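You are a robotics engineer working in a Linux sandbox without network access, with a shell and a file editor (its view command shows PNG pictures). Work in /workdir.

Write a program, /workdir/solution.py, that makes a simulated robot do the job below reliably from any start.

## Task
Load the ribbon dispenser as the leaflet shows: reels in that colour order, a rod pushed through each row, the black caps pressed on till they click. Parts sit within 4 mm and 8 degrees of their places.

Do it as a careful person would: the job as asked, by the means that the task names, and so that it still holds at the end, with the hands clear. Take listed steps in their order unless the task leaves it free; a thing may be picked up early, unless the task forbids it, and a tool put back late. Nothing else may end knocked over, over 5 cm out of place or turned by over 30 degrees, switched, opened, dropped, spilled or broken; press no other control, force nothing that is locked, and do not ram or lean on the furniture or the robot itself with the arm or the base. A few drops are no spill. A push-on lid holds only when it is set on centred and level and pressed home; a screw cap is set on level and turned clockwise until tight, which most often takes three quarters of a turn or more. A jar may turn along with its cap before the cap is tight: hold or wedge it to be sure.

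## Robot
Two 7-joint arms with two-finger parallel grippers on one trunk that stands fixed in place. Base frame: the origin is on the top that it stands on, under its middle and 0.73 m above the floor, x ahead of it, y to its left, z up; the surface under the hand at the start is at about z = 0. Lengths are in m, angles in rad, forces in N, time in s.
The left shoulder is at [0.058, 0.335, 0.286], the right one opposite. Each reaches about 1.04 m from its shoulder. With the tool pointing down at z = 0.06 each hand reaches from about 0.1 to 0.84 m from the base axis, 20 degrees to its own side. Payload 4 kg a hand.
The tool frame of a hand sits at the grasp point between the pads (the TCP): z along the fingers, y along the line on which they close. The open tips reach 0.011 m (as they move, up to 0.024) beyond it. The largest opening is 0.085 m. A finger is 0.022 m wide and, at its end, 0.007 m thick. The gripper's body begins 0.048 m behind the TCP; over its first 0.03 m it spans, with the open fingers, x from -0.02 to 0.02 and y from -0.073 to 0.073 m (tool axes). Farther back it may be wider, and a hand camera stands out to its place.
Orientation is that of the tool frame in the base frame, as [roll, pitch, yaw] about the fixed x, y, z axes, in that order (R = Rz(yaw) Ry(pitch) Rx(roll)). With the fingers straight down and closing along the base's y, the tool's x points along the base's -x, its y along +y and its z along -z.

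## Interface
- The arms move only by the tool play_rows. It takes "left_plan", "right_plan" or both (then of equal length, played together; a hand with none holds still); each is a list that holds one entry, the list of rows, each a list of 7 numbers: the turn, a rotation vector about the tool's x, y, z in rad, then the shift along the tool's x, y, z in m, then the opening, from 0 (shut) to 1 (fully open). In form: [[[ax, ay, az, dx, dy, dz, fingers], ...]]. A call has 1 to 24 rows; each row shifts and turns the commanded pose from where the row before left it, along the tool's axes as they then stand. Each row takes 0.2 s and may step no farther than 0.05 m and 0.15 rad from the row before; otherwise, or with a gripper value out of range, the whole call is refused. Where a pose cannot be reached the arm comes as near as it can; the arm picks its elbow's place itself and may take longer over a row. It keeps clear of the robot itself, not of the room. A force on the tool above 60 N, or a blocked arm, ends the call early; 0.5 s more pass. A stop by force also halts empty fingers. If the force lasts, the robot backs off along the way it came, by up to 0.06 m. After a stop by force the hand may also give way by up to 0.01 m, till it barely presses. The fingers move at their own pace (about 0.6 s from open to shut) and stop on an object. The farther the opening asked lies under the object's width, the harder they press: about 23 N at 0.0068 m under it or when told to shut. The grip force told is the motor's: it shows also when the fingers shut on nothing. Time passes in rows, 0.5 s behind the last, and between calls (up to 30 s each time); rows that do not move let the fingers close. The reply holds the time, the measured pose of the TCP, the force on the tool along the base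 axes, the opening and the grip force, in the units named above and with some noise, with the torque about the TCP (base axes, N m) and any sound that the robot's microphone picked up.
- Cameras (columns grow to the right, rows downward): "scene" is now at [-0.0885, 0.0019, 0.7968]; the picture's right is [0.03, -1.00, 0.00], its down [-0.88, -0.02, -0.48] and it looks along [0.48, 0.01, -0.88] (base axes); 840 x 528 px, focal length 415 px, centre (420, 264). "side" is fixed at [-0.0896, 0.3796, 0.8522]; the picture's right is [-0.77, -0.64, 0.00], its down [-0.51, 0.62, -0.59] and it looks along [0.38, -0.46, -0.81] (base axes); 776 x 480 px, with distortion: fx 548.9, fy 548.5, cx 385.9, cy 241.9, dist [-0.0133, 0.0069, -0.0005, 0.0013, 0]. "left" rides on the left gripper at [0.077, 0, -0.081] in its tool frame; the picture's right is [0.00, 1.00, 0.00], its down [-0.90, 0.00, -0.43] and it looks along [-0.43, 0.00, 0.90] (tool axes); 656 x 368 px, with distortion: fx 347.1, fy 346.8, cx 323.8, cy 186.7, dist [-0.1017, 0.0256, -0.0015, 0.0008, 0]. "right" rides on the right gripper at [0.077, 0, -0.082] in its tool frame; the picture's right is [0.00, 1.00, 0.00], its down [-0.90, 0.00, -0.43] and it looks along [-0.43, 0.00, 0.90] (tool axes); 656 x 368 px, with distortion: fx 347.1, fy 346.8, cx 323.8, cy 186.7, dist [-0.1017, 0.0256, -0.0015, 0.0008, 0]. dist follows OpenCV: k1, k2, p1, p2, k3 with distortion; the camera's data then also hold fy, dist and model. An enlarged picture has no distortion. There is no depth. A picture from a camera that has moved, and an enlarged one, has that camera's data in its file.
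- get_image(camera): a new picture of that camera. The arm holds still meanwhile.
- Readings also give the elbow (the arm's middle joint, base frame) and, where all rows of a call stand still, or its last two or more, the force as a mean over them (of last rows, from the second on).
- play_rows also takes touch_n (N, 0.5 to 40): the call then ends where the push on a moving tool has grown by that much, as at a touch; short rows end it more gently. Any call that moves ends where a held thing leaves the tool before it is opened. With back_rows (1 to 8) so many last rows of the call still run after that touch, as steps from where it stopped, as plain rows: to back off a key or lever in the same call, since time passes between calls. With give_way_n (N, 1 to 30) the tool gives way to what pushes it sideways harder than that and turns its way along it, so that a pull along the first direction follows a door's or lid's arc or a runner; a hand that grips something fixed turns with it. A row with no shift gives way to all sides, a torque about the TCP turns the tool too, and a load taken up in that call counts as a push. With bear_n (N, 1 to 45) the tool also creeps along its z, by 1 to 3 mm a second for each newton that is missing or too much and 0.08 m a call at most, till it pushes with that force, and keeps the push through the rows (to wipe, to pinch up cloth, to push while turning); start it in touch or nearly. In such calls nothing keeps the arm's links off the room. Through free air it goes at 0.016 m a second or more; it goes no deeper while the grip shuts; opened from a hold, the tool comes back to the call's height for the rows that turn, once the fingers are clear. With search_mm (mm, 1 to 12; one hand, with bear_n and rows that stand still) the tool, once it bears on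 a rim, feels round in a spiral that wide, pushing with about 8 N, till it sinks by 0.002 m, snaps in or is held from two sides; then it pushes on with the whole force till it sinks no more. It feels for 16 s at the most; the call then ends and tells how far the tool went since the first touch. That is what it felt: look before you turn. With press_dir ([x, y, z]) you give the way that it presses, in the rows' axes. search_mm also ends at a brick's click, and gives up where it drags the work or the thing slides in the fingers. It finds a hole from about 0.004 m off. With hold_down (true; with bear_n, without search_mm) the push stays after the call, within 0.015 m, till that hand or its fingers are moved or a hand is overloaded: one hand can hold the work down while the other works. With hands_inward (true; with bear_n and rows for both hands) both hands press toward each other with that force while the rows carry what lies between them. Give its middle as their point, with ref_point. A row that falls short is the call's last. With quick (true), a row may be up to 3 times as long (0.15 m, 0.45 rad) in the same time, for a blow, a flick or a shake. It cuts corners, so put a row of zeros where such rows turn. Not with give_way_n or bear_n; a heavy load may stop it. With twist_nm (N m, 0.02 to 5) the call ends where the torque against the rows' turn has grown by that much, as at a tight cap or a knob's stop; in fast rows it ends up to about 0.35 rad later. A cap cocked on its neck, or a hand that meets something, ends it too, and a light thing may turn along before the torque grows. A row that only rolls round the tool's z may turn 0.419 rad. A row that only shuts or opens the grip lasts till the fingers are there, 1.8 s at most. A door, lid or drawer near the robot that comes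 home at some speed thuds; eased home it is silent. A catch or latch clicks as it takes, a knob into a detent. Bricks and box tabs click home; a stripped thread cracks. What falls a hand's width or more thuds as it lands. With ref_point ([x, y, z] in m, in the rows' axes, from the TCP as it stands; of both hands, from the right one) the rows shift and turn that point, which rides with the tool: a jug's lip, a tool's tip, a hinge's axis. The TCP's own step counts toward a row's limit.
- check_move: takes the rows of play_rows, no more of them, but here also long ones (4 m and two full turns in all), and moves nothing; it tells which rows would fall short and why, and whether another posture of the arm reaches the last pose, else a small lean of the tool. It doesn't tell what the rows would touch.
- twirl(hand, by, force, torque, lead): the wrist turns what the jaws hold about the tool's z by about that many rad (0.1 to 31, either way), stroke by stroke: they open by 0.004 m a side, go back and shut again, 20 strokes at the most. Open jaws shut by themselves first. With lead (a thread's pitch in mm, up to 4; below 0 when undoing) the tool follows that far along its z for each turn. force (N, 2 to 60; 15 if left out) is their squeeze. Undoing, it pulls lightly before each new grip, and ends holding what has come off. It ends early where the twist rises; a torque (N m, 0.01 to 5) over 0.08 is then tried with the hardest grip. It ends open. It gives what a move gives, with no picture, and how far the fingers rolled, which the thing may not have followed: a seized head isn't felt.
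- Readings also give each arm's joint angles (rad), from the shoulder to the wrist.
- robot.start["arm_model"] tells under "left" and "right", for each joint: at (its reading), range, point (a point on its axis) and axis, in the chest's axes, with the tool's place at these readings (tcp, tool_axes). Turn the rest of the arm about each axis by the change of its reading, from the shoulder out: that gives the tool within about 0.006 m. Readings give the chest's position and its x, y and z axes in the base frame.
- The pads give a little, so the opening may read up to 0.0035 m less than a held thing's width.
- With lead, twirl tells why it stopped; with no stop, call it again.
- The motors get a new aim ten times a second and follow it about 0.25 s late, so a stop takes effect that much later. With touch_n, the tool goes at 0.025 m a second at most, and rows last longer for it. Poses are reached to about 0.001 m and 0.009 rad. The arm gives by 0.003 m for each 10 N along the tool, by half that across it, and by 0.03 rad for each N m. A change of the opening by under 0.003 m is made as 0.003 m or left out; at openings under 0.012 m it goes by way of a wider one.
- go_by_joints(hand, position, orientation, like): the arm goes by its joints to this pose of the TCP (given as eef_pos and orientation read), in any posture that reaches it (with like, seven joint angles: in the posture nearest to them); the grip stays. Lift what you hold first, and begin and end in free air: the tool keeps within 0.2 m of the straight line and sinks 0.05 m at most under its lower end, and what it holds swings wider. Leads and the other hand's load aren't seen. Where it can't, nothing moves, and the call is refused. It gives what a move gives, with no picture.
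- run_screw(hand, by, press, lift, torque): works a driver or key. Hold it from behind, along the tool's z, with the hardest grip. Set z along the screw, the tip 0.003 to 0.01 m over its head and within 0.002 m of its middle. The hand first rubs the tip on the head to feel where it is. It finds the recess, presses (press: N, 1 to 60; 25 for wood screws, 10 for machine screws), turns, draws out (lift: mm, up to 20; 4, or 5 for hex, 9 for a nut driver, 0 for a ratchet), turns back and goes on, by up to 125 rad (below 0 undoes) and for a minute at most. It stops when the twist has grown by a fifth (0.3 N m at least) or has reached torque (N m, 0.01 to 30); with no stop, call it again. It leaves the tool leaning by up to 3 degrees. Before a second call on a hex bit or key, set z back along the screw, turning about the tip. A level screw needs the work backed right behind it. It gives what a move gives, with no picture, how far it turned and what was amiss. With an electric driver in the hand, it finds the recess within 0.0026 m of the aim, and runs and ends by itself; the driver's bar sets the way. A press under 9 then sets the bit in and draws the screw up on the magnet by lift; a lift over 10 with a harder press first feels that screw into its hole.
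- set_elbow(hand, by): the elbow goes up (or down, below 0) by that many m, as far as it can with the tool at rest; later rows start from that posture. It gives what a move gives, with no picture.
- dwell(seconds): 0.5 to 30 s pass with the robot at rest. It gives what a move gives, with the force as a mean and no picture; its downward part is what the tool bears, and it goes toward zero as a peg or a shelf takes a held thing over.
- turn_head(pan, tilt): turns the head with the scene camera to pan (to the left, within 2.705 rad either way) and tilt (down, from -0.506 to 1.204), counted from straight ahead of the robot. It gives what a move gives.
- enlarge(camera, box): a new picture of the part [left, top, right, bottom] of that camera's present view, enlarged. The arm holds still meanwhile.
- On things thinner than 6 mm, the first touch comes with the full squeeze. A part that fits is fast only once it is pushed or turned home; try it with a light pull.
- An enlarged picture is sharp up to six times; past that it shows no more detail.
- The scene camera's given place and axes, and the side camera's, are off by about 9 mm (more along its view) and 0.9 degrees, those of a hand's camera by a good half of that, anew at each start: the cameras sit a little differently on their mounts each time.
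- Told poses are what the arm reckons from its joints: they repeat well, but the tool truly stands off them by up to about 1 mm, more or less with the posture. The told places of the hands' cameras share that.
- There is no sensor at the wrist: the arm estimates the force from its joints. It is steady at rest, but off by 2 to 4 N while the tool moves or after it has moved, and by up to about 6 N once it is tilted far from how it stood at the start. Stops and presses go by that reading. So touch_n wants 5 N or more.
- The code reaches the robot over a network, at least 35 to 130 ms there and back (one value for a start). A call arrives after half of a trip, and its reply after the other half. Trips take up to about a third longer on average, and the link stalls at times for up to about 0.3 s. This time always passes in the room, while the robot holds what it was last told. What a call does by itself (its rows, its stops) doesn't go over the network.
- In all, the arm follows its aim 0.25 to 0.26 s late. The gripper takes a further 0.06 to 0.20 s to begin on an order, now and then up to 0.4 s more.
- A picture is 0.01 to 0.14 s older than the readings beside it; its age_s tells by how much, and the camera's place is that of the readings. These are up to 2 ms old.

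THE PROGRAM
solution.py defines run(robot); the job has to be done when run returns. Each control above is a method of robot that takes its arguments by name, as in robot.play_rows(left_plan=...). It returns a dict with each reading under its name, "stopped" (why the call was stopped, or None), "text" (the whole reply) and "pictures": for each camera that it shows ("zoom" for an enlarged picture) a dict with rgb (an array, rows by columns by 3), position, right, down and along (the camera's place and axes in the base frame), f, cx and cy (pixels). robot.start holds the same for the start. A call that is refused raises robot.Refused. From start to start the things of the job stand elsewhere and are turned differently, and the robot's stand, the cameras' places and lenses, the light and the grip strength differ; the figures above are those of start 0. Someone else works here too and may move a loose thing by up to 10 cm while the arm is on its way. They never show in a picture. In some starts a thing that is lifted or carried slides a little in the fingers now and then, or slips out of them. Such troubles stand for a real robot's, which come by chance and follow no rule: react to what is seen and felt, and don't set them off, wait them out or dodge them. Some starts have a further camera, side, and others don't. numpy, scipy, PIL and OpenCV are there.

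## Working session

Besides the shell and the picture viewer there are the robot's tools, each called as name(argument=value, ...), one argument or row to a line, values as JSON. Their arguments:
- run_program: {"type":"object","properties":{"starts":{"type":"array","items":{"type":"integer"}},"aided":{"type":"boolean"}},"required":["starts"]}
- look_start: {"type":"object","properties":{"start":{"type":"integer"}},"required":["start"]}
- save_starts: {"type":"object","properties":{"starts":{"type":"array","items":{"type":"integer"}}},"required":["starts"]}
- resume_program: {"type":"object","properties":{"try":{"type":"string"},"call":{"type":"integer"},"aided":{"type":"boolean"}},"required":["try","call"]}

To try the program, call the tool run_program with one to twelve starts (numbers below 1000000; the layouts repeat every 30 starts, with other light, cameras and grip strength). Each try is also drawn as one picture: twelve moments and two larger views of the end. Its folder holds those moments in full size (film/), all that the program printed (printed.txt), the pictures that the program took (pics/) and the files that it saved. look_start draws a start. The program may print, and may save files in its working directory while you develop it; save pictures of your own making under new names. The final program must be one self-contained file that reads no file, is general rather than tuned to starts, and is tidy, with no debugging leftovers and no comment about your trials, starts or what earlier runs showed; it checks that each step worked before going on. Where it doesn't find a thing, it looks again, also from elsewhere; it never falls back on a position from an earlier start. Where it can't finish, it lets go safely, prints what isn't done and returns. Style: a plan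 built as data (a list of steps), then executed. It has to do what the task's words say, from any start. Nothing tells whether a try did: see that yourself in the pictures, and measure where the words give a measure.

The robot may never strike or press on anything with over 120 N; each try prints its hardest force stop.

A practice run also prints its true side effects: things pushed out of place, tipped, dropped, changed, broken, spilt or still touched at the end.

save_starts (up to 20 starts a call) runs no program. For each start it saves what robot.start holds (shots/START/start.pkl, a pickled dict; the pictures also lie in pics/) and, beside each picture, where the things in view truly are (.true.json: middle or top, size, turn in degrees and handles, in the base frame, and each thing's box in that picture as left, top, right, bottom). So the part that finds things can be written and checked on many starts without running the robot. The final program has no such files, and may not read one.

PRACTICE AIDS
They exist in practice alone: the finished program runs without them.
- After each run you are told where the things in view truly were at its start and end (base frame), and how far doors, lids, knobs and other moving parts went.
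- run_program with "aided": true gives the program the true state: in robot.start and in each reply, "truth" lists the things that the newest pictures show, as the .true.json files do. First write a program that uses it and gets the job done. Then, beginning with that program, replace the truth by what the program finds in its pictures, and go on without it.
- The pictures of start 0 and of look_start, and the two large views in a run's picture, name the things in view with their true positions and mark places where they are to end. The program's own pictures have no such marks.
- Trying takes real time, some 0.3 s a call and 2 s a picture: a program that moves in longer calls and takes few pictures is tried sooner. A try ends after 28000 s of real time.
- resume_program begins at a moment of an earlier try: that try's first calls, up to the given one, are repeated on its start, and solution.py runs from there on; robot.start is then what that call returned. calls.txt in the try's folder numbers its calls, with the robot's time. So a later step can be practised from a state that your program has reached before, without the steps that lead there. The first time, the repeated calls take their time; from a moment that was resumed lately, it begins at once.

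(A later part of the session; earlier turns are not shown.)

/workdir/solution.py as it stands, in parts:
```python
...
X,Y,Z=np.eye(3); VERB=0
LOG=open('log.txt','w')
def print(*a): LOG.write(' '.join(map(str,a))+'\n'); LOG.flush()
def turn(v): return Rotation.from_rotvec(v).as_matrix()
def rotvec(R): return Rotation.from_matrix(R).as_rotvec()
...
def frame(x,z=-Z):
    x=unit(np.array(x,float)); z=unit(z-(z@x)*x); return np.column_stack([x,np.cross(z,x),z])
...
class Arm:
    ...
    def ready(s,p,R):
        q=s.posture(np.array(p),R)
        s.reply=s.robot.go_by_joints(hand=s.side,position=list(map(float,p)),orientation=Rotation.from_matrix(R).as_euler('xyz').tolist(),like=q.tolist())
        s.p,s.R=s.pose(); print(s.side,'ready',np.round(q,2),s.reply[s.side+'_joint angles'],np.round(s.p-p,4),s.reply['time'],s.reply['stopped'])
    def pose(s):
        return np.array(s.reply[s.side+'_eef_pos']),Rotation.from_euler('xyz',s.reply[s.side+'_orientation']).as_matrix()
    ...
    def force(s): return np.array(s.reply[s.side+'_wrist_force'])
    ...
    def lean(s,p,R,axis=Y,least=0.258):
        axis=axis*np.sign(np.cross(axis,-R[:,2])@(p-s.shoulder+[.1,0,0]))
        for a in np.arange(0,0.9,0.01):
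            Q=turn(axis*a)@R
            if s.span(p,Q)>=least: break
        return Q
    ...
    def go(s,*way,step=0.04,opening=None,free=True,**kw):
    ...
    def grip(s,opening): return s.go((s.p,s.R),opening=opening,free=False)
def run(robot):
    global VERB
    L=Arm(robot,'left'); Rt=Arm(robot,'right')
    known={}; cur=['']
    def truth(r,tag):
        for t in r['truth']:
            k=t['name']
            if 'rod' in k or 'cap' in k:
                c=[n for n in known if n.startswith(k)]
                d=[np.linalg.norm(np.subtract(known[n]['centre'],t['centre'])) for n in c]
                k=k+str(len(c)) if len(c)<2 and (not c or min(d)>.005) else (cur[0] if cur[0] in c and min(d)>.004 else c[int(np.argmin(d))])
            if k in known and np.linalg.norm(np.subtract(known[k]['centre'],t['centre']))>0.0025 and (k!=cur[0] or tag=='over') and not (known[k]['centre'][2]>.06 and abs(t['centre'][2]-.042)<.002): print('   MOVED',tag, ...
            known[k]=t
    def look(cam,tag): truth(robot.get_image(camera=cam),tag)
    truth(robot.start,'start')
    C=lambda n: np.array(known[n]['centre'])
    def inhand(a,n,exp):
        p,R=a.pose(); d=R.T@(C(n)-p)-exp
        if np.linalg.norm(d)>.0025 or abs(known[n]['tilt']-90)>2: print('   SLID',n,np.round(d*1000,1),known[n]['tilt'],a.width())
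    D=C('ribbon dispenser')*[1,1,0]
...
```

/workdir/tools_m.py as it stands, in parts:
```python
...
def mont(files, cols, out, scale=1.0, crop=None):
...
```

```bash
cd /workdir; for i in 1 3 8 9 12 14; do echo == $i; cut -c1-250 runs/011_start$i/log.txt | grep -v True; done
```

```text
== 1
right ready [-0.3   0.    0.    1.69 -0.    1.45  1.87] [-0.014, -0.003, 0.281, 1.693, 0.002, 1.456, 1.869] [-0.0001  0.     -0.0002] 10.2 None
left ready [ 0.15  0.03  0.    1.66 -0.    1.45  1.42] [0.075, 0.031, -0.075, 1.658, 0.002, 1.454, 1.417] [ 0.0005  0.0003 -0.0003] 22.2 None
[0.211, 0.227, 0.059, 2.19, -0.019, 0.724, 1.431]
wooden rod0 [ 0.     0.068 -0.001] [ 0.0004 -0.0043  0.0001]
rod stuck [ 0.0003  0.0156 -0.0003]
wooden rod1 [-0.    -0.089 -0.012] [ 0.0009 -0.0675  0.0002]
cap 4 snap 18.0 -16.3
cap 12 None 38.7 -24.8
   MOVED done green ribbon reel [0.296, 0.078, 0.042] [0.295, 0.073, 0.042] 0.0 90 t 248.6 249.6
   MOVED done teal ribbon reel [0.296, 0.046, 0.042] [0.295, 0.042, 0.042] 0.0 90 t 248.6 249.6
   MOVED done blue ribbon reel [0.295, 0.014, 0.042] [0.295, 0.01, 0.042] 0.0 90 t 248.6 249.6
   MOVED done purple ribbon reel [0.295, -0.017, 0.042] [0.295, -0.021, 0.042] 0.0 90 t 248.6 249.6
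   MOVED done wooden rod0 [0.375, 0.024, 0.041] [0.374, 0.02, 0.041] -180.0 90 t 248.6 249.6
   MOVED done pink ribbon reel [0.376, 0.078, 0.042] [0.375, 0.074, 0.042] 0.0 90 t 248.6 249.6
   MOVED done red ribbon reel [0.376, 0.047, 0.042] [0.375, 0.042, 0.042] 0.0 90 t 248.6 249.6
   MOVED done orange ribbon reel [0.376, 0.015, 0.042] [0.375, 0.01, 0.042] 0.0 90 t 248.6 249.6
   MOVED done yellow ribbon reel [0.376, -0.017, 0.042] [0.375, -0.021, 0.042] 0.0 90 t 248.6 249.6
   MOVED done wooden rod1 [0.295, -0.133, 0.03] [0.295, -0.139, 0.019] 176.0 92 t 248.6 249.6
   MOVED done ribbon dispenser [0.335, 0.03, 0.036] [0.334, 0.026, 0.036] -90.0 0 t 248.6 249.6
   MOVED done ribbon work board [0.325, 0.03, 0.013] [0.324, 0.026, 0.013] -90.0 0 t 248.6 249.6
== 3
right ready [-0.3   0.    0.    1.69 -0.    1.45  1.87] [-0.087, -0.005, 0.208, 1.693, 0.002, 1.452, 1.866] [-0.0003  0.0002 -0.0001] 10.0 None
left ready [ 0.15  0.03  0.    1.66 -0.    1.45  1.42] [0.103, 0.031, -0.052, 1.658, 0.003, 1.454, 1.417] [ 0.0003 -0.0003 -0.0004] 22.6 None
   TEXT ['stopped in row 7 (left hand): the held thing left the tool; the commanded pose is now the measured one'] 126.6 stopped in row 7 (left hand): the held thing left the tool; the commanded pose is now the measured one
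l [0.295  0.1277 0.103 ] e [-0.4 -0.9 -0.1] [ 0.002 -0.002 -0.005] F [-0.9  1.5  0.5] w 0.0191 3.0 t 126.6 stopped in row 7 (left hand): the held thing left the tool; the commanded pose is now the measured one q7 0.874 el [0.17 0.24 0.68]
LOST green ribbon reel {'name': 'green ribbon reel', 'centre': [0.303, 0.122, 0.052], 'size': [0.048, 0.048, 0.02], 'yaw': -122.0, 'tilt': 67, 'foot_top_z': [0.022, 0.082]}
[0.079, 0.22, 0.101, 2.204, -0.035, 0.717, 1.621]
wooden rod0 [0.    0.068 0.   ] [ 0.0011 -0.0045 -0.0009]
   MOVED home green ribbon reel [0.303, 0.122, 0.052] [0.307, 0.133, 0.058] -178.0 90 t 128.7 173.4
wooden rod1 [-0.     0.025  0.   ] [ 0.0001 -0.0478 -0.0006]
   MOVED over green ribbon reel [0.307, 0.133, 0.058] [0.304, 0.124, 0.052] -125.0 64 t 176.5 174.7
   MOVED over wooden rod1 [0.295, 0.032, 0.042] [0.295, 0.028, 0.041] 178.0 91 t 176.5 174.7
cap 5 snap 21.0 -20.5
cap 11 None 38.1 -5.2
   MOVED done green ribbon reel [0.304, 0.124, 0.052] [0.294, 0.121, 0.042] -180.0 90 t 234.3 235.4
   MOVED done teal ribbon reel [0.296, 0.097, 0.042] [0.294, 0.089, 0.042] 0.0 90 t 234.3 235.4
   MOVED done blue ribbon reel [0.296, 0.064, 0.042] [0.294, 0.057, 0.042] 0.0 90 t 234.3 235.4
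   MOVED done purple ribbon reel [0.296, 0.033, 0.042] [0.294, 0.026, 0.042] 0.0 90 t 234.3 235.4
   MOVED done wooden rod0 [0.375, 0.075, 0.041] [0.374, 0.068, 0.041] -180.0 90 t 234.3 235.4
   MOVED done pink ribbon reel [0.376, 0.128, 0.042] [0.375, 0.121, 0.042] 0.0 90 t 234.3 235.4
   MOVED done red ribbon reel [0.375, 0.097, 0.042] [0.374, 0.09, 0.042] 0.0 90 t 234.3 235.4
   MOVED done orange ribbon reel [0.376, 0.065, 0.042] [0.374, 0.058, 0.042] 0.0 90 t 234.3 235.4
   MOVED done yellow ribbon reel [0.376, 0.033, 0.042] [0.375, 0.026, 0.042] 0.0 90 t 234.3 235.4
   MOVED done wooden rod1 [0.294, 0.027, 0.041] [0.294, 0.014, 0.042] -173.0 88 t 234.3 235.4
   MOVED done ribbon dispenser [0.335, 0.08, 0.036] [0.334, 0.073, 0.036] -90.0 0 t 234.3 235.4
   MOVED done ribbon work board [0.325, 0.08, 0.013] [0.324, 0.074, 0.013] -90.0 0 t 234.3 235.4
== 8
right ready [-0.3   0.    0.    1.69 -0.    1.45  1.87] [-0.093, -0.003, 0.206, 1.693, -0.002, 1.45, 1.866] [ 0.0003 -0.0004  0.    ] 10.8 None
left ready [0.15 0.03 0.   1.66 0.   1.45 1.42] [0.367, 0.021, 0.216, 1.669, 0.0, 1.452, 1.422] [-0.0003 -0.0006 -0.0002] 16.7 None
[0.543, 0.291, 0.103, 2.094, -0.042, 0.763, 1.159]
wooden rod0 [0.    0.068 0.   ] [ 0.0002 -0.0043 -0.0015]
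wooden rod1 [-0.     0.002 -0.001] [-0.0003 -0.074  -0.0006]
cap 5 snap 18.5 -24.8
cap 13 None 39.3 -18.0
== 9
right ready [-0.3   0.    0.    1.69 -0.    1.45  1.87] [-0.03, -0.005, 0.26, 1.693, 0.005, 1.452, 1.864] [0.0003 0.0002 0.0002] 10.3 None
left ready [0.15 0.03 0.   1.66 0.   1.45 1.42] [0.15, 0.031, 0.003, 1.658, -0.003, 1.457, 1.422] [ 0.0004  0.0005 -0.0003] 22.9 None
[0.262, 0.255, -0.065, 2.159, 0.023, 0.726, 1.225]
wooden rod0 [0.    0.068 0.   ] [ 0.0008 -0.0046 -0.0006]
wooden rod1 [-0.     0.068 -0.001] [ 0.0002 -0.0045 -0.0007]
cap 3 snap 13.3 -17.8
cap 3 snap 17.6 -22.0
== 12
right ready [-0.3   0.    0.    1.69 -0.    1.45  1.87] [-0.033, -0.007, 0.26, 1.695, 0.002, 1.454, 1.868] [-0.0002  0.0003  0.0006] 10.3 None
left ready [0.15 0.03 0.   1.66 0.   1.45 1.42] [0.072, 0.031, -0.086, 1.656, 0.005, 1.456, 1.412] [0.0005 0.     0.0001] 15.6 None
   SLID red ribbon reel [-0.3  0.3 -5.3] 90 0.0469
[0.291, 0.255, -0.021, 2.152, 0.0, 0.733, 1.258]
wooden rod0 [0.    0.068 0.   ] [-0.0006 -0.0048 -0.001 ]
wooden rod1 [0.    0.068 0.   ] [-0.0013 -0.0044 -0.0005]
cap 3 snap 15.9 -21.2
cap 4 snap 16.9 -22.8
== 14
right ready [-0.3   0.    0.    1.69 -0.    1.45  1.87] [-0.115, -0.003, 0.176, 1.693, 0.005, 1.45, 1.861] [-0.0002 -0.0002 -0.0002] 11.0 None
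left ready [0.15 0.03 0.   1.66 0.   1.45 1.42] [0.3, 0.023, 0.148, 1.667, 0.0, 1.45, 1.421] [ 0.0004 -0.0003 -0.0002] 16.5 None
[0.419, 0.253, 0.122, 2.159, -0.044, 0.731, 1.304]
wooden rod0 [ 0.     0.068 -0.001] [ 0.0005 -0.0043 -0.0005]
wooden rod1 [ 0.     0.068 -0.001] [-0.0009 -0.0042  0.0013]
cap 2 snap 15.2 -18.0
cap 4 snap 17.1 -20.9
```

```bash
cd /workdir; cat tools_m.py; ls runs/011_start1/pics | grep png | tr '\n' ' '; echo; ls runs/011_start8/pics | grep png | tr '\n' ' '; echo;  ls runs/011_start3/pics | grep png | tr '\n' ' '; echo; sed -n 95,135p runs/011_start1/calls.txt | tr '\n' ';'
```

```text
from PIL import Image
import sys
def mont(files, cols, out, scale=1.0, crop=None):
    ims=[Image.open(f).convert('RGB') if isinstance(f,str) else Image.fromarray(f) for f in files]
    if crop: ims=[i.crop(crop) for i in ims]
    ims=[i.resize((int(i.width*scale),int(i.height*scale)),Image.LANCZOS) for i in ims]
    w=max(i.width for i in ims);h=max(i.height for i in ims)
    rows=(len(ims)+cols-1)//cols
    M=Image.new('RGB',(w*cols,h*rows))
    for k,i in enumerate(ims): M.paste(i,((k%cols)*w,(k//cols)*h))
    M.save(out)
000_left.png 000_right.png 000_scene.png 000_side.png 009_left.png 015_left.png 022_left.png 029_left.png 036_left.png 043_left.png 050_left.png 056_left.png 064_left.png 070_left.png 077_left.png 083_left.png 090_left.png 096_left.png 103_left.png 109_left.png 116_scene.png 118_right.png 119_scene.png 125_right.png 126_scene.png 134_scene.png 137_right.png 138_scene.png 144_right.png 145_scene.png 152_scene.png 155_left.png 162_left.png 178_scene.png 180_left.png 186_left.png 211_scene.png 
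000_left.png 000_right.png 000_scene.png 000_side.png 009_left.png 015_left.png 022_left.png 028_left.png 036_left.png 042_left.png 049_left.png 055_left.png 062_left.png 069_left.png 076_left.png 082_left.png 089_left.png 095_left.png 103_left.png 109_left.png 116_scene.png 118_right.png 119_scene.png 126_right.png 127_scene.png 135_scene.png 138_right.png 139_scene.png 145_right.png 146_scene.png 154_scene.png 157_left.png 164_left.png 181_scene.png 183_left.png 189_left.png 216_scene.png 
000_left.png 000_right.png 000_scene.png 000_side.png 008_left.png 014_left.png 021_left.png 027_left.png 035_left.png 041_left.png 048_left.png 054_left.png 061_left.png 068_left.png 075_left.png 081_left.png 088_left.png 094_left.png 101_left.png 107_left.png 108_scene.png 110_scene.png 112_right.png 113_scene.png 119_right.png 120_scene.png 128_scene.png 131_right.png 132_scene.png 138_right.png 139_scene.png 147_scene.png 150_left.png 157_left.png 174_scene.png 176_left.png 182_left.png 206_scene.png 
95 145.5 s play_rows;96 145.6 s get_image;97 145.7 s get_image;98 146.8 s play_rows;99 148.9 s play_rows;100 149.9 s play_rows;101 151.2 s play_rows;102 152.7 s play_rows;103 152.8 s get_image;104 152.9 s get_image;105 157.6 s play_rows;106 158.6 s play_rows;107 159.6 s play_rows;108 161.0 s play_rows;109 161.8 s play_rows;110 166.4 s play_rows;111 166.5 s get_image;112 167.7 s play_rows;113 169.5 s play_rows;114 169.6 s get_image;115 169.7 s get_image;116 170.7 s play_rows;117 172.9 s play_rows;118 173.9 s play_rows;119 175.1 s play_rows;120 176.5 s play_rows;121 176.6 s get_image;122 176.7 s get_image;123 178.4 s play_rows;124 179.4 s play_rows;125 180.4 s play_rows;126 181.8 s play_rows;127 182.8 s play_rows;128 184.6 s play_rows;129 184.8 s get_image;130 186.0 s play_rows;131 187.6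 s play_rows;132 187.7 s get_image;133 188.6 s play_rows;134 190.4 s play_rows;135 191.6 s play_rows;
```

```bash
cd /workdir; python3 - <<'E'
from tools_m import mont
from PIL import Image
import numpy as np
def c(f,box,sz=(656,368)): return np.array(Image.open(f).convert('RGB').crop(box).resize(sz,Image.LANCZOS))
a='runs/011_start1/pics/';b='runs/011_start8/pics/';d='runs/011_start3/pics/'
mont([a+'125_right.png',a+'144_right.png',c(a+'145_scene.png',(320,200,620,368)),c(b+'154_scene.png',(340,200,640,368)),d+'107_left.png',c(d+'110_scene.png',(280,200,580,368))],2,'v/a.png')
E
```

```text
(no output)
```

View /workdir/v/a.png

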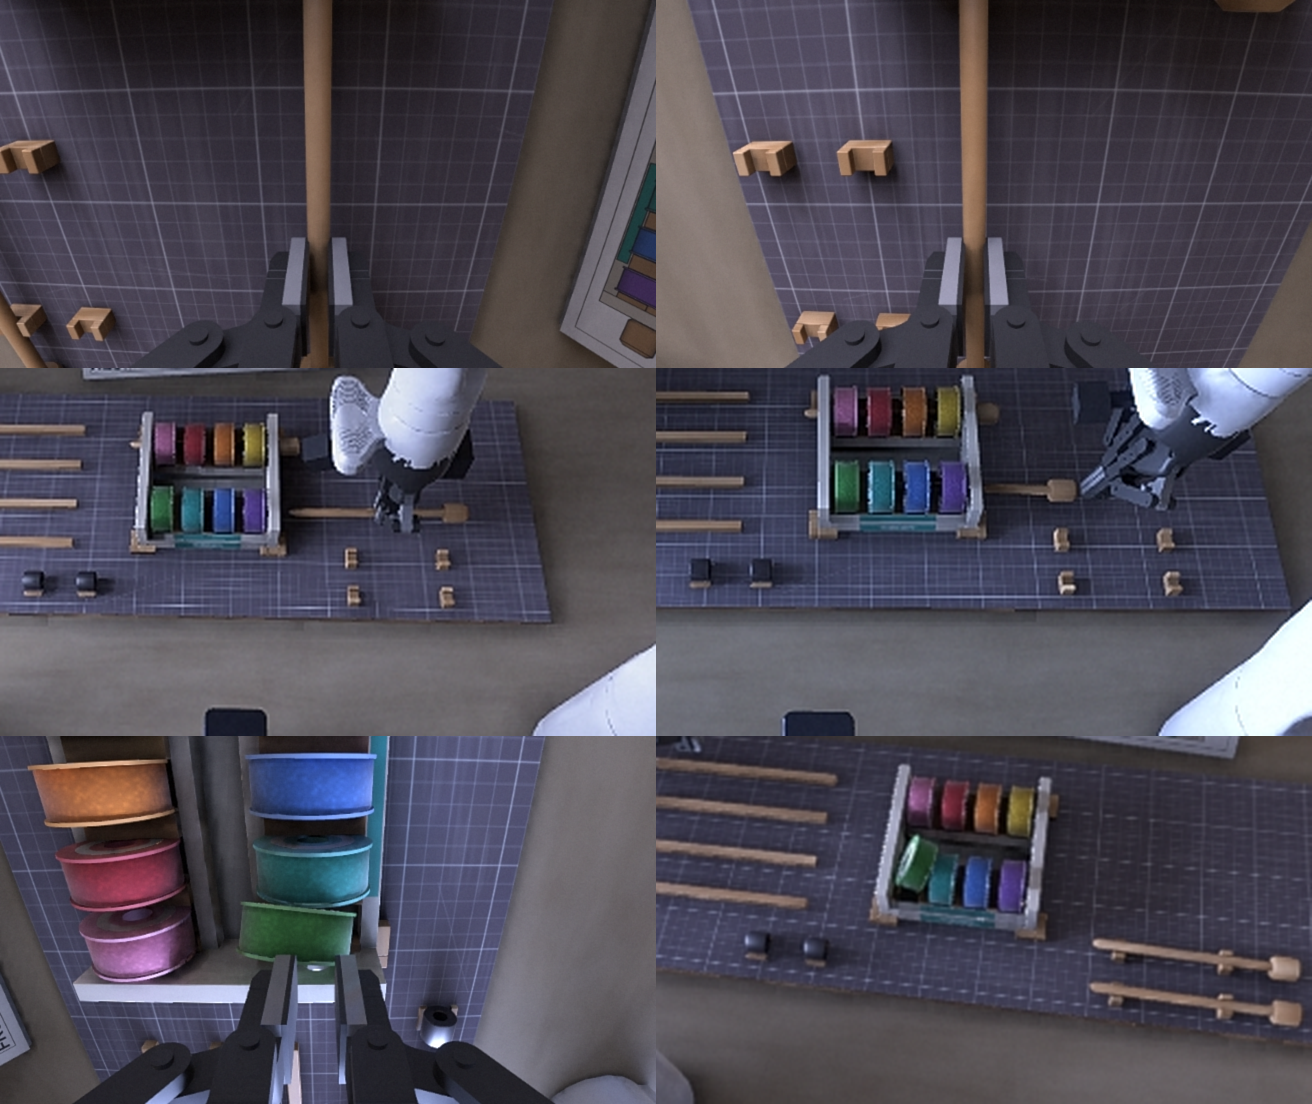

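```bash
cd /workdir; cp solution.py src/survey.py; python3 - <<'E'
s=open('src/survey.py').read()
s=s[:s.index('def run(robot)')].replace("LOG=open('log.txt','w')\ndef print(*a): LOG.write(' '.join(map(str,a))+'\\n'); LOG.flush()","")
open('src/m1.py','w').write(s)
s+='''
def run(robot):
    Rt=Arm(robot,'right'); Rt.opening=0
    print(robot.start['text'][-400:])
    def tr():
        t=robot.get_image(camera='scene')['truth']; return [(x['centre'],x['tilt']) for x in t if 'rod' in x['name'] and x['centre'][0]<.33]
    print(Rt.p,Rt.force(),tr())
    for k in range(8):
        Rt.go((Rt.p+.002*Y,Rt.R),free=False); print(np.round(Rt.p,4),Rt.pose()[0],Rt.force(),tr())
        if abs(Rt.force()[1])>14: break
    robot.enlarge(camera='scene',box=[400,240,560,350])
'''
open('solution.py','w').write(s)
E
sed -n 120,132p runs/011_start8/calls.txt | tr '\n' ';'
```

```text
120 162.4 s play_rows;121 162.5 s get_image;122 162.6 s get_image;123 167.2 s play_rows;124 168.3 s play_rows;125 169.3 s play_rows;126 171.2 s play_rows;127 171.9 s play_rows;128 173.5 s play_rows;129 173.6 s get_image;130 174.8 s play_rows;131 176.5 s play_rows;132 176.6 s get_image;
```

resume_program(
  try="011_start1",
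  call=123,
  aided=true,
)

```text
start 1: the program ran to its end; ended at 186 s after 18 calls; force stops 0; side effects: rb rod1 is still touched; picture: runs/012_start1/film.png
truly, at the start (base frame, m): green ribbon reel middle [0.292, 0.346, 0.036], turned 0.0 degrees; teal ribbon reel middle [0.387, 0.19, 0.036], turned 0.0 degrees; blue ribbon reel middle [0.292, 0.242, 0.036], turned 0.0 degrees; purple ribbon reel middle [0.387, 0.294, 0.036], turned 0.0 degrees; wooden rod middle [0.253, -0.188, 0.027], turned -157.0 degrees; pink ribbon reel middle [0.292, 0.294, 0.036], turned 0.0 degrees; red ribbon reel middle [0.387, 0.346, 0.036], turned 0.0 degrees; orange ribbon reel middle [0.292, 0.19, 0.036], turned 0.0 degrees; yellow ribbon reel middle [0.387, 0.242, 0.036], turned 0.0 degrees; wooden rod middle [0.211, -0.188, 0.027], turned -157.0 degrees; black end cap middle [0.222, 0.154, 0.022], turned 0.0 degrees; black end cap middle [0.222, 0.209, 0.022], turned 0.0 degrees; ribbon dispenser middle [0.335, 0.03, 0.036], turned -90.0 degrees; ribbon leaflet middle [0.599, -0.017, 0.133], turned -86.0 degrees; ribbon work board middle [0.325, 0.03, 0.013], turned -90.0 degrees
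truly, at the end (base frame, m): green ribbon reel middle [0.296, 0.078, 0.042], turned 0.0 degrees; teal ribbon reel middle [0.296, 0.046, 0.042], turned 0.0 degrees; blue ribbon reel middle [0.296, 0.014, 0.042], turned 0.0 degrees; purple ribbon reel middle [0.295, -0.017, 0.042], turned 0.0 degrees; wooden rod middle [0.375, 0.025, 0.041], turned -180.0 degrees; pink ribbon reel middle [0.376, 0.079, 0.042], turned 0.0 degrees; red ribbon reel middle [0.375, 0.047, 0.042], turned 0.0 degrees; orange ribbon reel middle [0.376, 0.015, 0.042], turned 0.0 degrees; yellow ribbon reel middle [0.376, -0.017, 0.042], turned 0.0 degrees; wooden rod middle [0.295, -0.116, 0.042], turned 179.0 degrees; black end cap middle [0.222, 0.154, 0.022], turned 0.0 degrees; black end cap middle [0.222, 0.209, 0.022], turned 0.0 degrees; ribbon dispenser middle [0.335, 0.03, 0.036], turned -90.0 degrees; ribbon work board middle [0.325, 0.03, 0.013], turned -90.0 degrees; ribbon leaflet middle [0.599, -0.017, 0.133], turned -86.0 degrees
ght_elbow: [0.215, -0.2231, 0.6621]
right joints allow a turn about the tool's z of: [5.236, -3.491]
chest position: [-0.0001, -0.0001, 0.2858]
chest axes: [[1.0, 0.0, 0.0], [0.0, 1.0, 0.0], [0.0, 0.0, 1.0]]
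head pan, tilt: [0.023, 1.093]
stopped in row 6 (right hand): the force on the tool changed by as much as was asked; the commanded pose now lies on the row's line, as far along as the tool got
[ 0.2954 -0.1393  0.0607] [ 0.7  0.5 -0.8] [([0.295, -0.131, 0.042], 90)]
[ 0.2954 -0.1373  0.0607] [ 0.2958 -0.1377  0.0606] [ 0.3  0.3 -0.9] [([0.296, -0.13, 0.042], 90)]
[ 0.2954 -0.1353  0.0607] [ 0.2953 -0.1358  0.0605] [-0.3 -1.  -0.3] [([0.295, -0.128, 0.042], 90)]
[ 0.2954 -0.1333  0.0607] [ 0.2954 -0.1336  0.0607] [-0.8 -0.7 -0.1] [([0.295, -0.125, 0.042], 90)]
[ 0.2954 -0.1313  0.0607] [ 0.2953 -0.1315  0.0608] [-1. -1.  0.] [([0.295, -0.123, 0.042], 90)]
[ 0.2954 -0.1293  0.0607] [ 0.2951 -0.1295  0.0605] [ 0.1 -0.8 -0.2] [([0.295, -0.121, 0.042], 90)]
[ 0.2954 -0.1273  0.0607] [ 0.2951 -0.1281  0.0604] [ 0.6 -0.8 -0.3] [([0.295, -0.12, 0.042], 90)]
[ 0.2954 -0.1253  0.0607] [ 0.2952 -0.1259  0.0604] [ 1.  -0.6 -1.3] [([0.295, -0.118, 0.042], 90)]
[ 0.2954 -0.1233  0.0607] [ 0.2951 -0.1236  0.0604] [ 0.1 -1.9  0.7] [([0.295, -0.115, 0.042], 90)]
```

```bash
cd /workdir; python3 - <<'E'
from tools_m import mont
mont([f'shots/{i}/pics/000_scene.png' for i in (2,5,10,13,19,22,24,27,28)],3,'v/a.png',0.62)
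mont([f'runs/004_start0/pics/00{i}_zoom.png' for i in (3,4,5,6)],2,'v/b.png',0.8)
E
```

```text
(no output)
```

View /workdir/v/a.png

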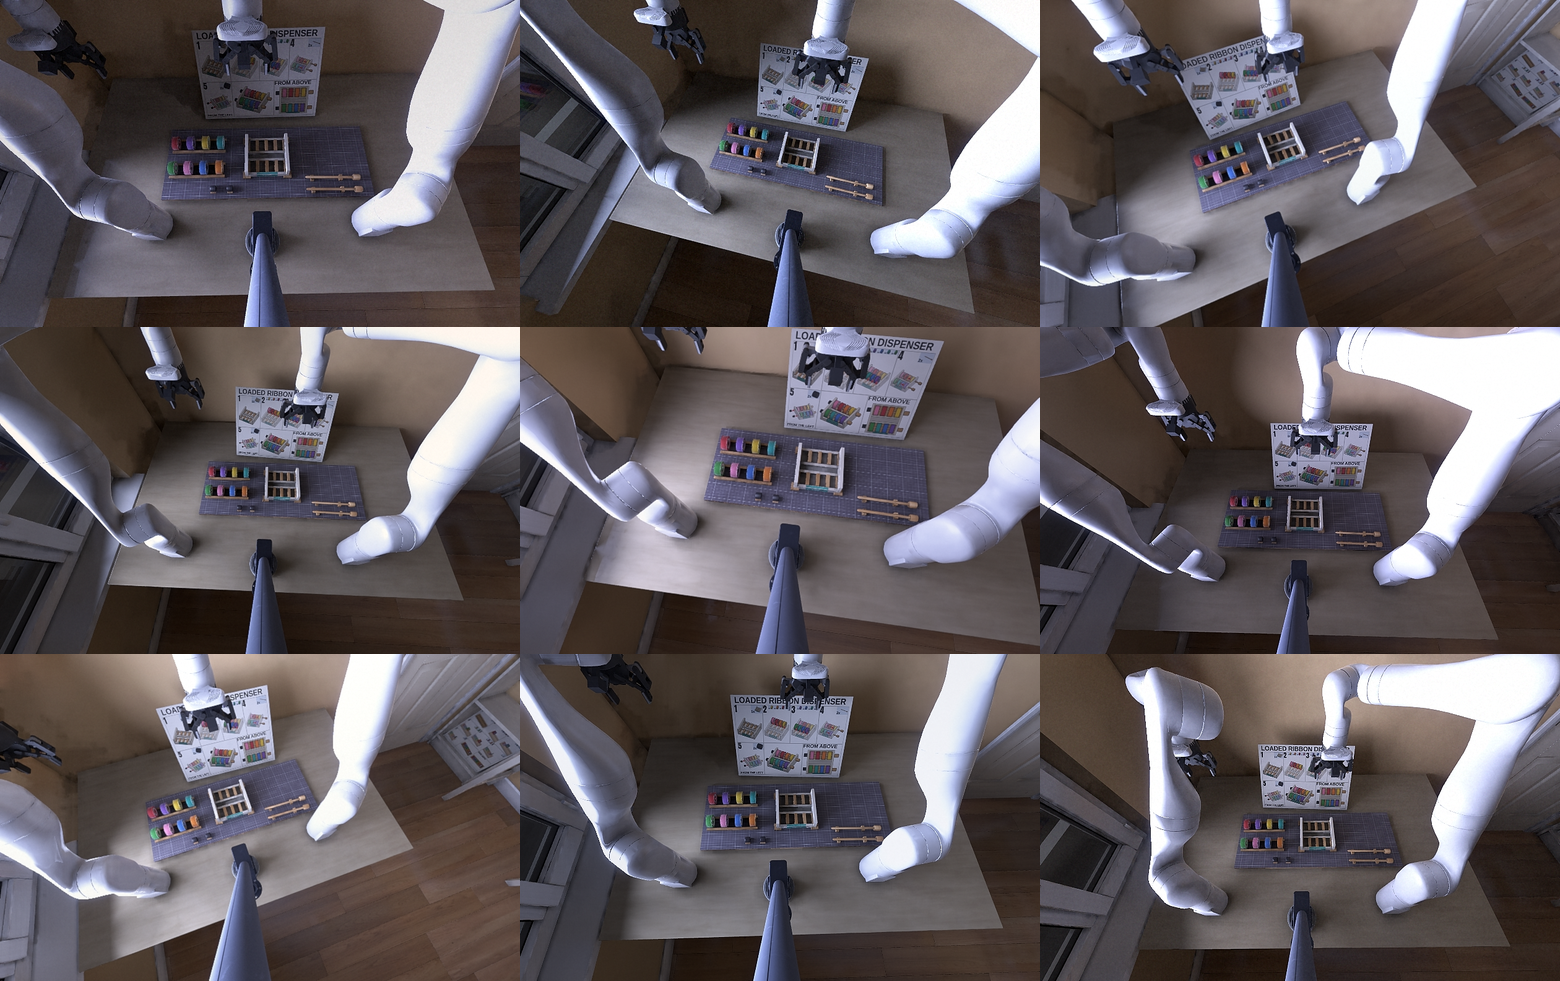

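View /workdir/v/b.png

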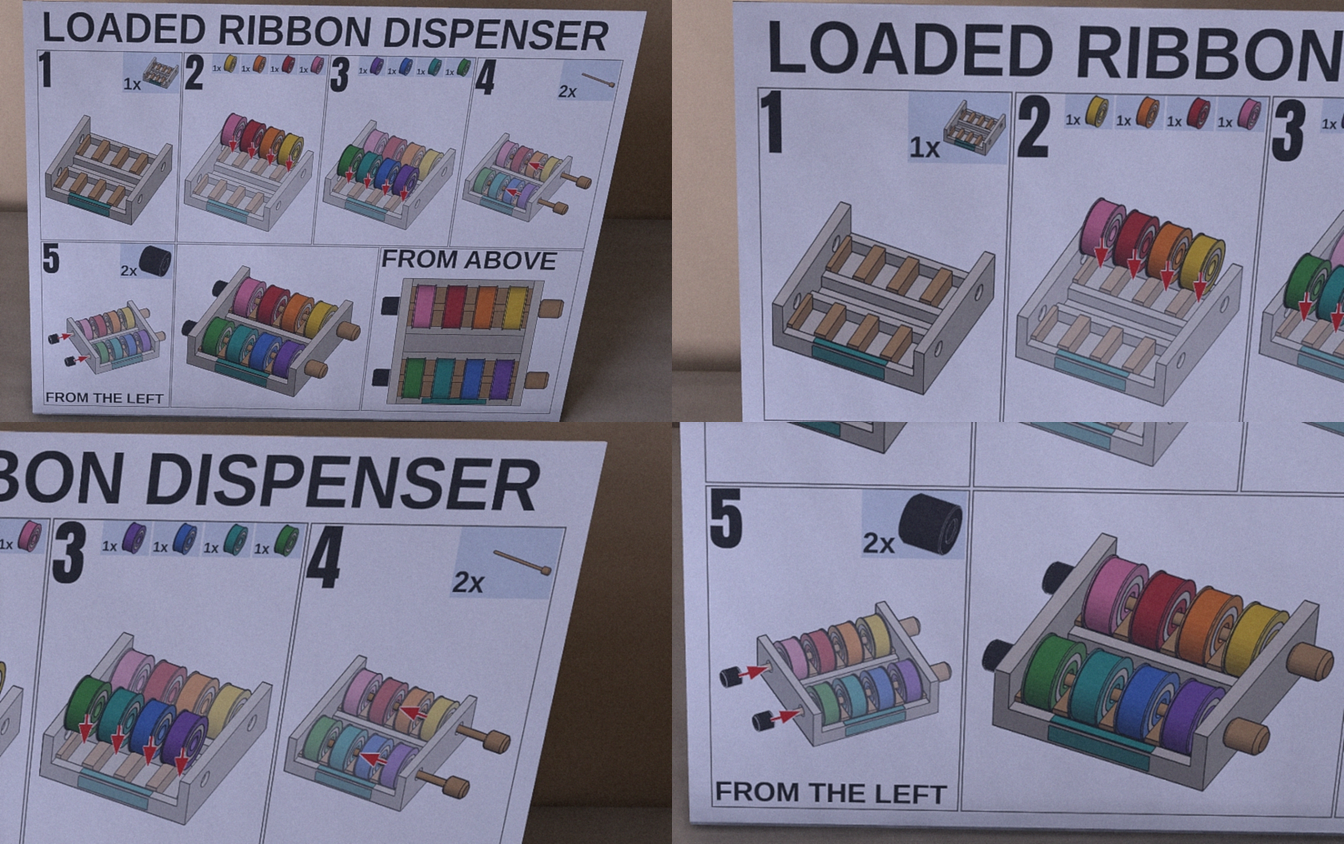

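```bash
cd /workdir; python3 - <<'E'
s=open('src/m1.py').read()
s+='''
def run(robot):
    import builtins
    global print
    print=lambda *a:None
    L=Arm(robot,'left'); Rt=Arm(robot,'right'); out={}
    A=frame(-Y);B=frame(Y)
    T=robot.start['truth']; known={}
    def keep(tag,r,cam):
        d=dict(r['pictures'][cam]); d['truth']=r['truth']; d['pose']={a:(r.get(a+'_eef_pos'),r.get(a+'_orientation'),r.get(a+'_width')) for a in('left','right')}; out[tag]=d; return r
    def look(tag,cam): return keep(tag,robot.get_image(camera=cam),cam)
    Rt.go((Rt.p*[1,1,0]+.36*Z,Rt.R),([.36,-.40,.36],Rt.R)); L.go((L.p*[1,1,0]+.36*Z,L.R))
    Rt.ready([.36,-.40,.36],B); L.ready([.36,.40,.36],A)
    robot.turn_head(pan=0,tilt=1.1)
    T=look('scene','scene')['truth']; f=out['scene']['f']
    C=lambda n,i=0: np.array([t['centre'] for t in T if n in t['name']][i])
    def zoom(tag,P,half):
        d=out['scene']; c=np.array([d['right'],d['down'],d['along']])@(P-d['position']); u=d['cx']+f*c[0]/c[2]; v=d['cy']+f*c[1]/c[2]; w=f*half/c[2]; h=w*528/840
        keep(tag,robot.enlarge(camera='scene',box=[u-w,v-h,u+w,v+h]),'zoom')
    D=C('dispenser')*[1,1,0]
    zoom('z_disp',D+.04*Z,.16); zoom('z_left',D+.2*Y,.28); zoom('z_right',D-.2*Y,.28); zoom('z_leaf',C('leaflet'),.28); zoom('z_rod',C('rod'),.16);zoom('z_cap',C('cap'),.16)
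    def view(a,tag,P,head,h,x=.01):
        R=a.lean(P+h*Z,frame(head)); a.go((P-h*R[:,2]-x*R[:,0],R)); look(tag,a.side)
    for k,(t,h) in enumerate([(0,.12),(.8,.09),(-.8,.09),(0,.06)]): view(L,'l_cal%d'%k,D+.04*Z,turn(t*Z)@-Y,h,.0)
    for n in ['yellow','orange','purple','green']:
        view(L,'l_%s0'%n,C(n),-Y,.11,-.01); view(L,'l_%s1'%n,C(n),-Y,.065,.03)
    view(L,'l_cap0',C('cap'),-Y,.10,-.02); view(L,'l_cap1',C('cap'),-Y,.06,0.02)
    L.go((L.p+.1*Z,L.R),([.36,.40,.30],A))
    for k,(t,h) in enumerate([(0,.12),(.8,.09),(-.8,.09),(0,.06)]): view(Rt,'r_cal%d'%k,D+.04*Z,turn(t*Z)@Y,h,.0)
    view(Rt,'r_rod0',C('rod'),Y,.16,-.02); view(Rt,'r_rod1',C('rod'),Y,.08,0.0)
    pickle.dump(out,open('data.pkl','wb'))
'''
open('solution.py','w').write(s)
E
```

```text
(no output)
```

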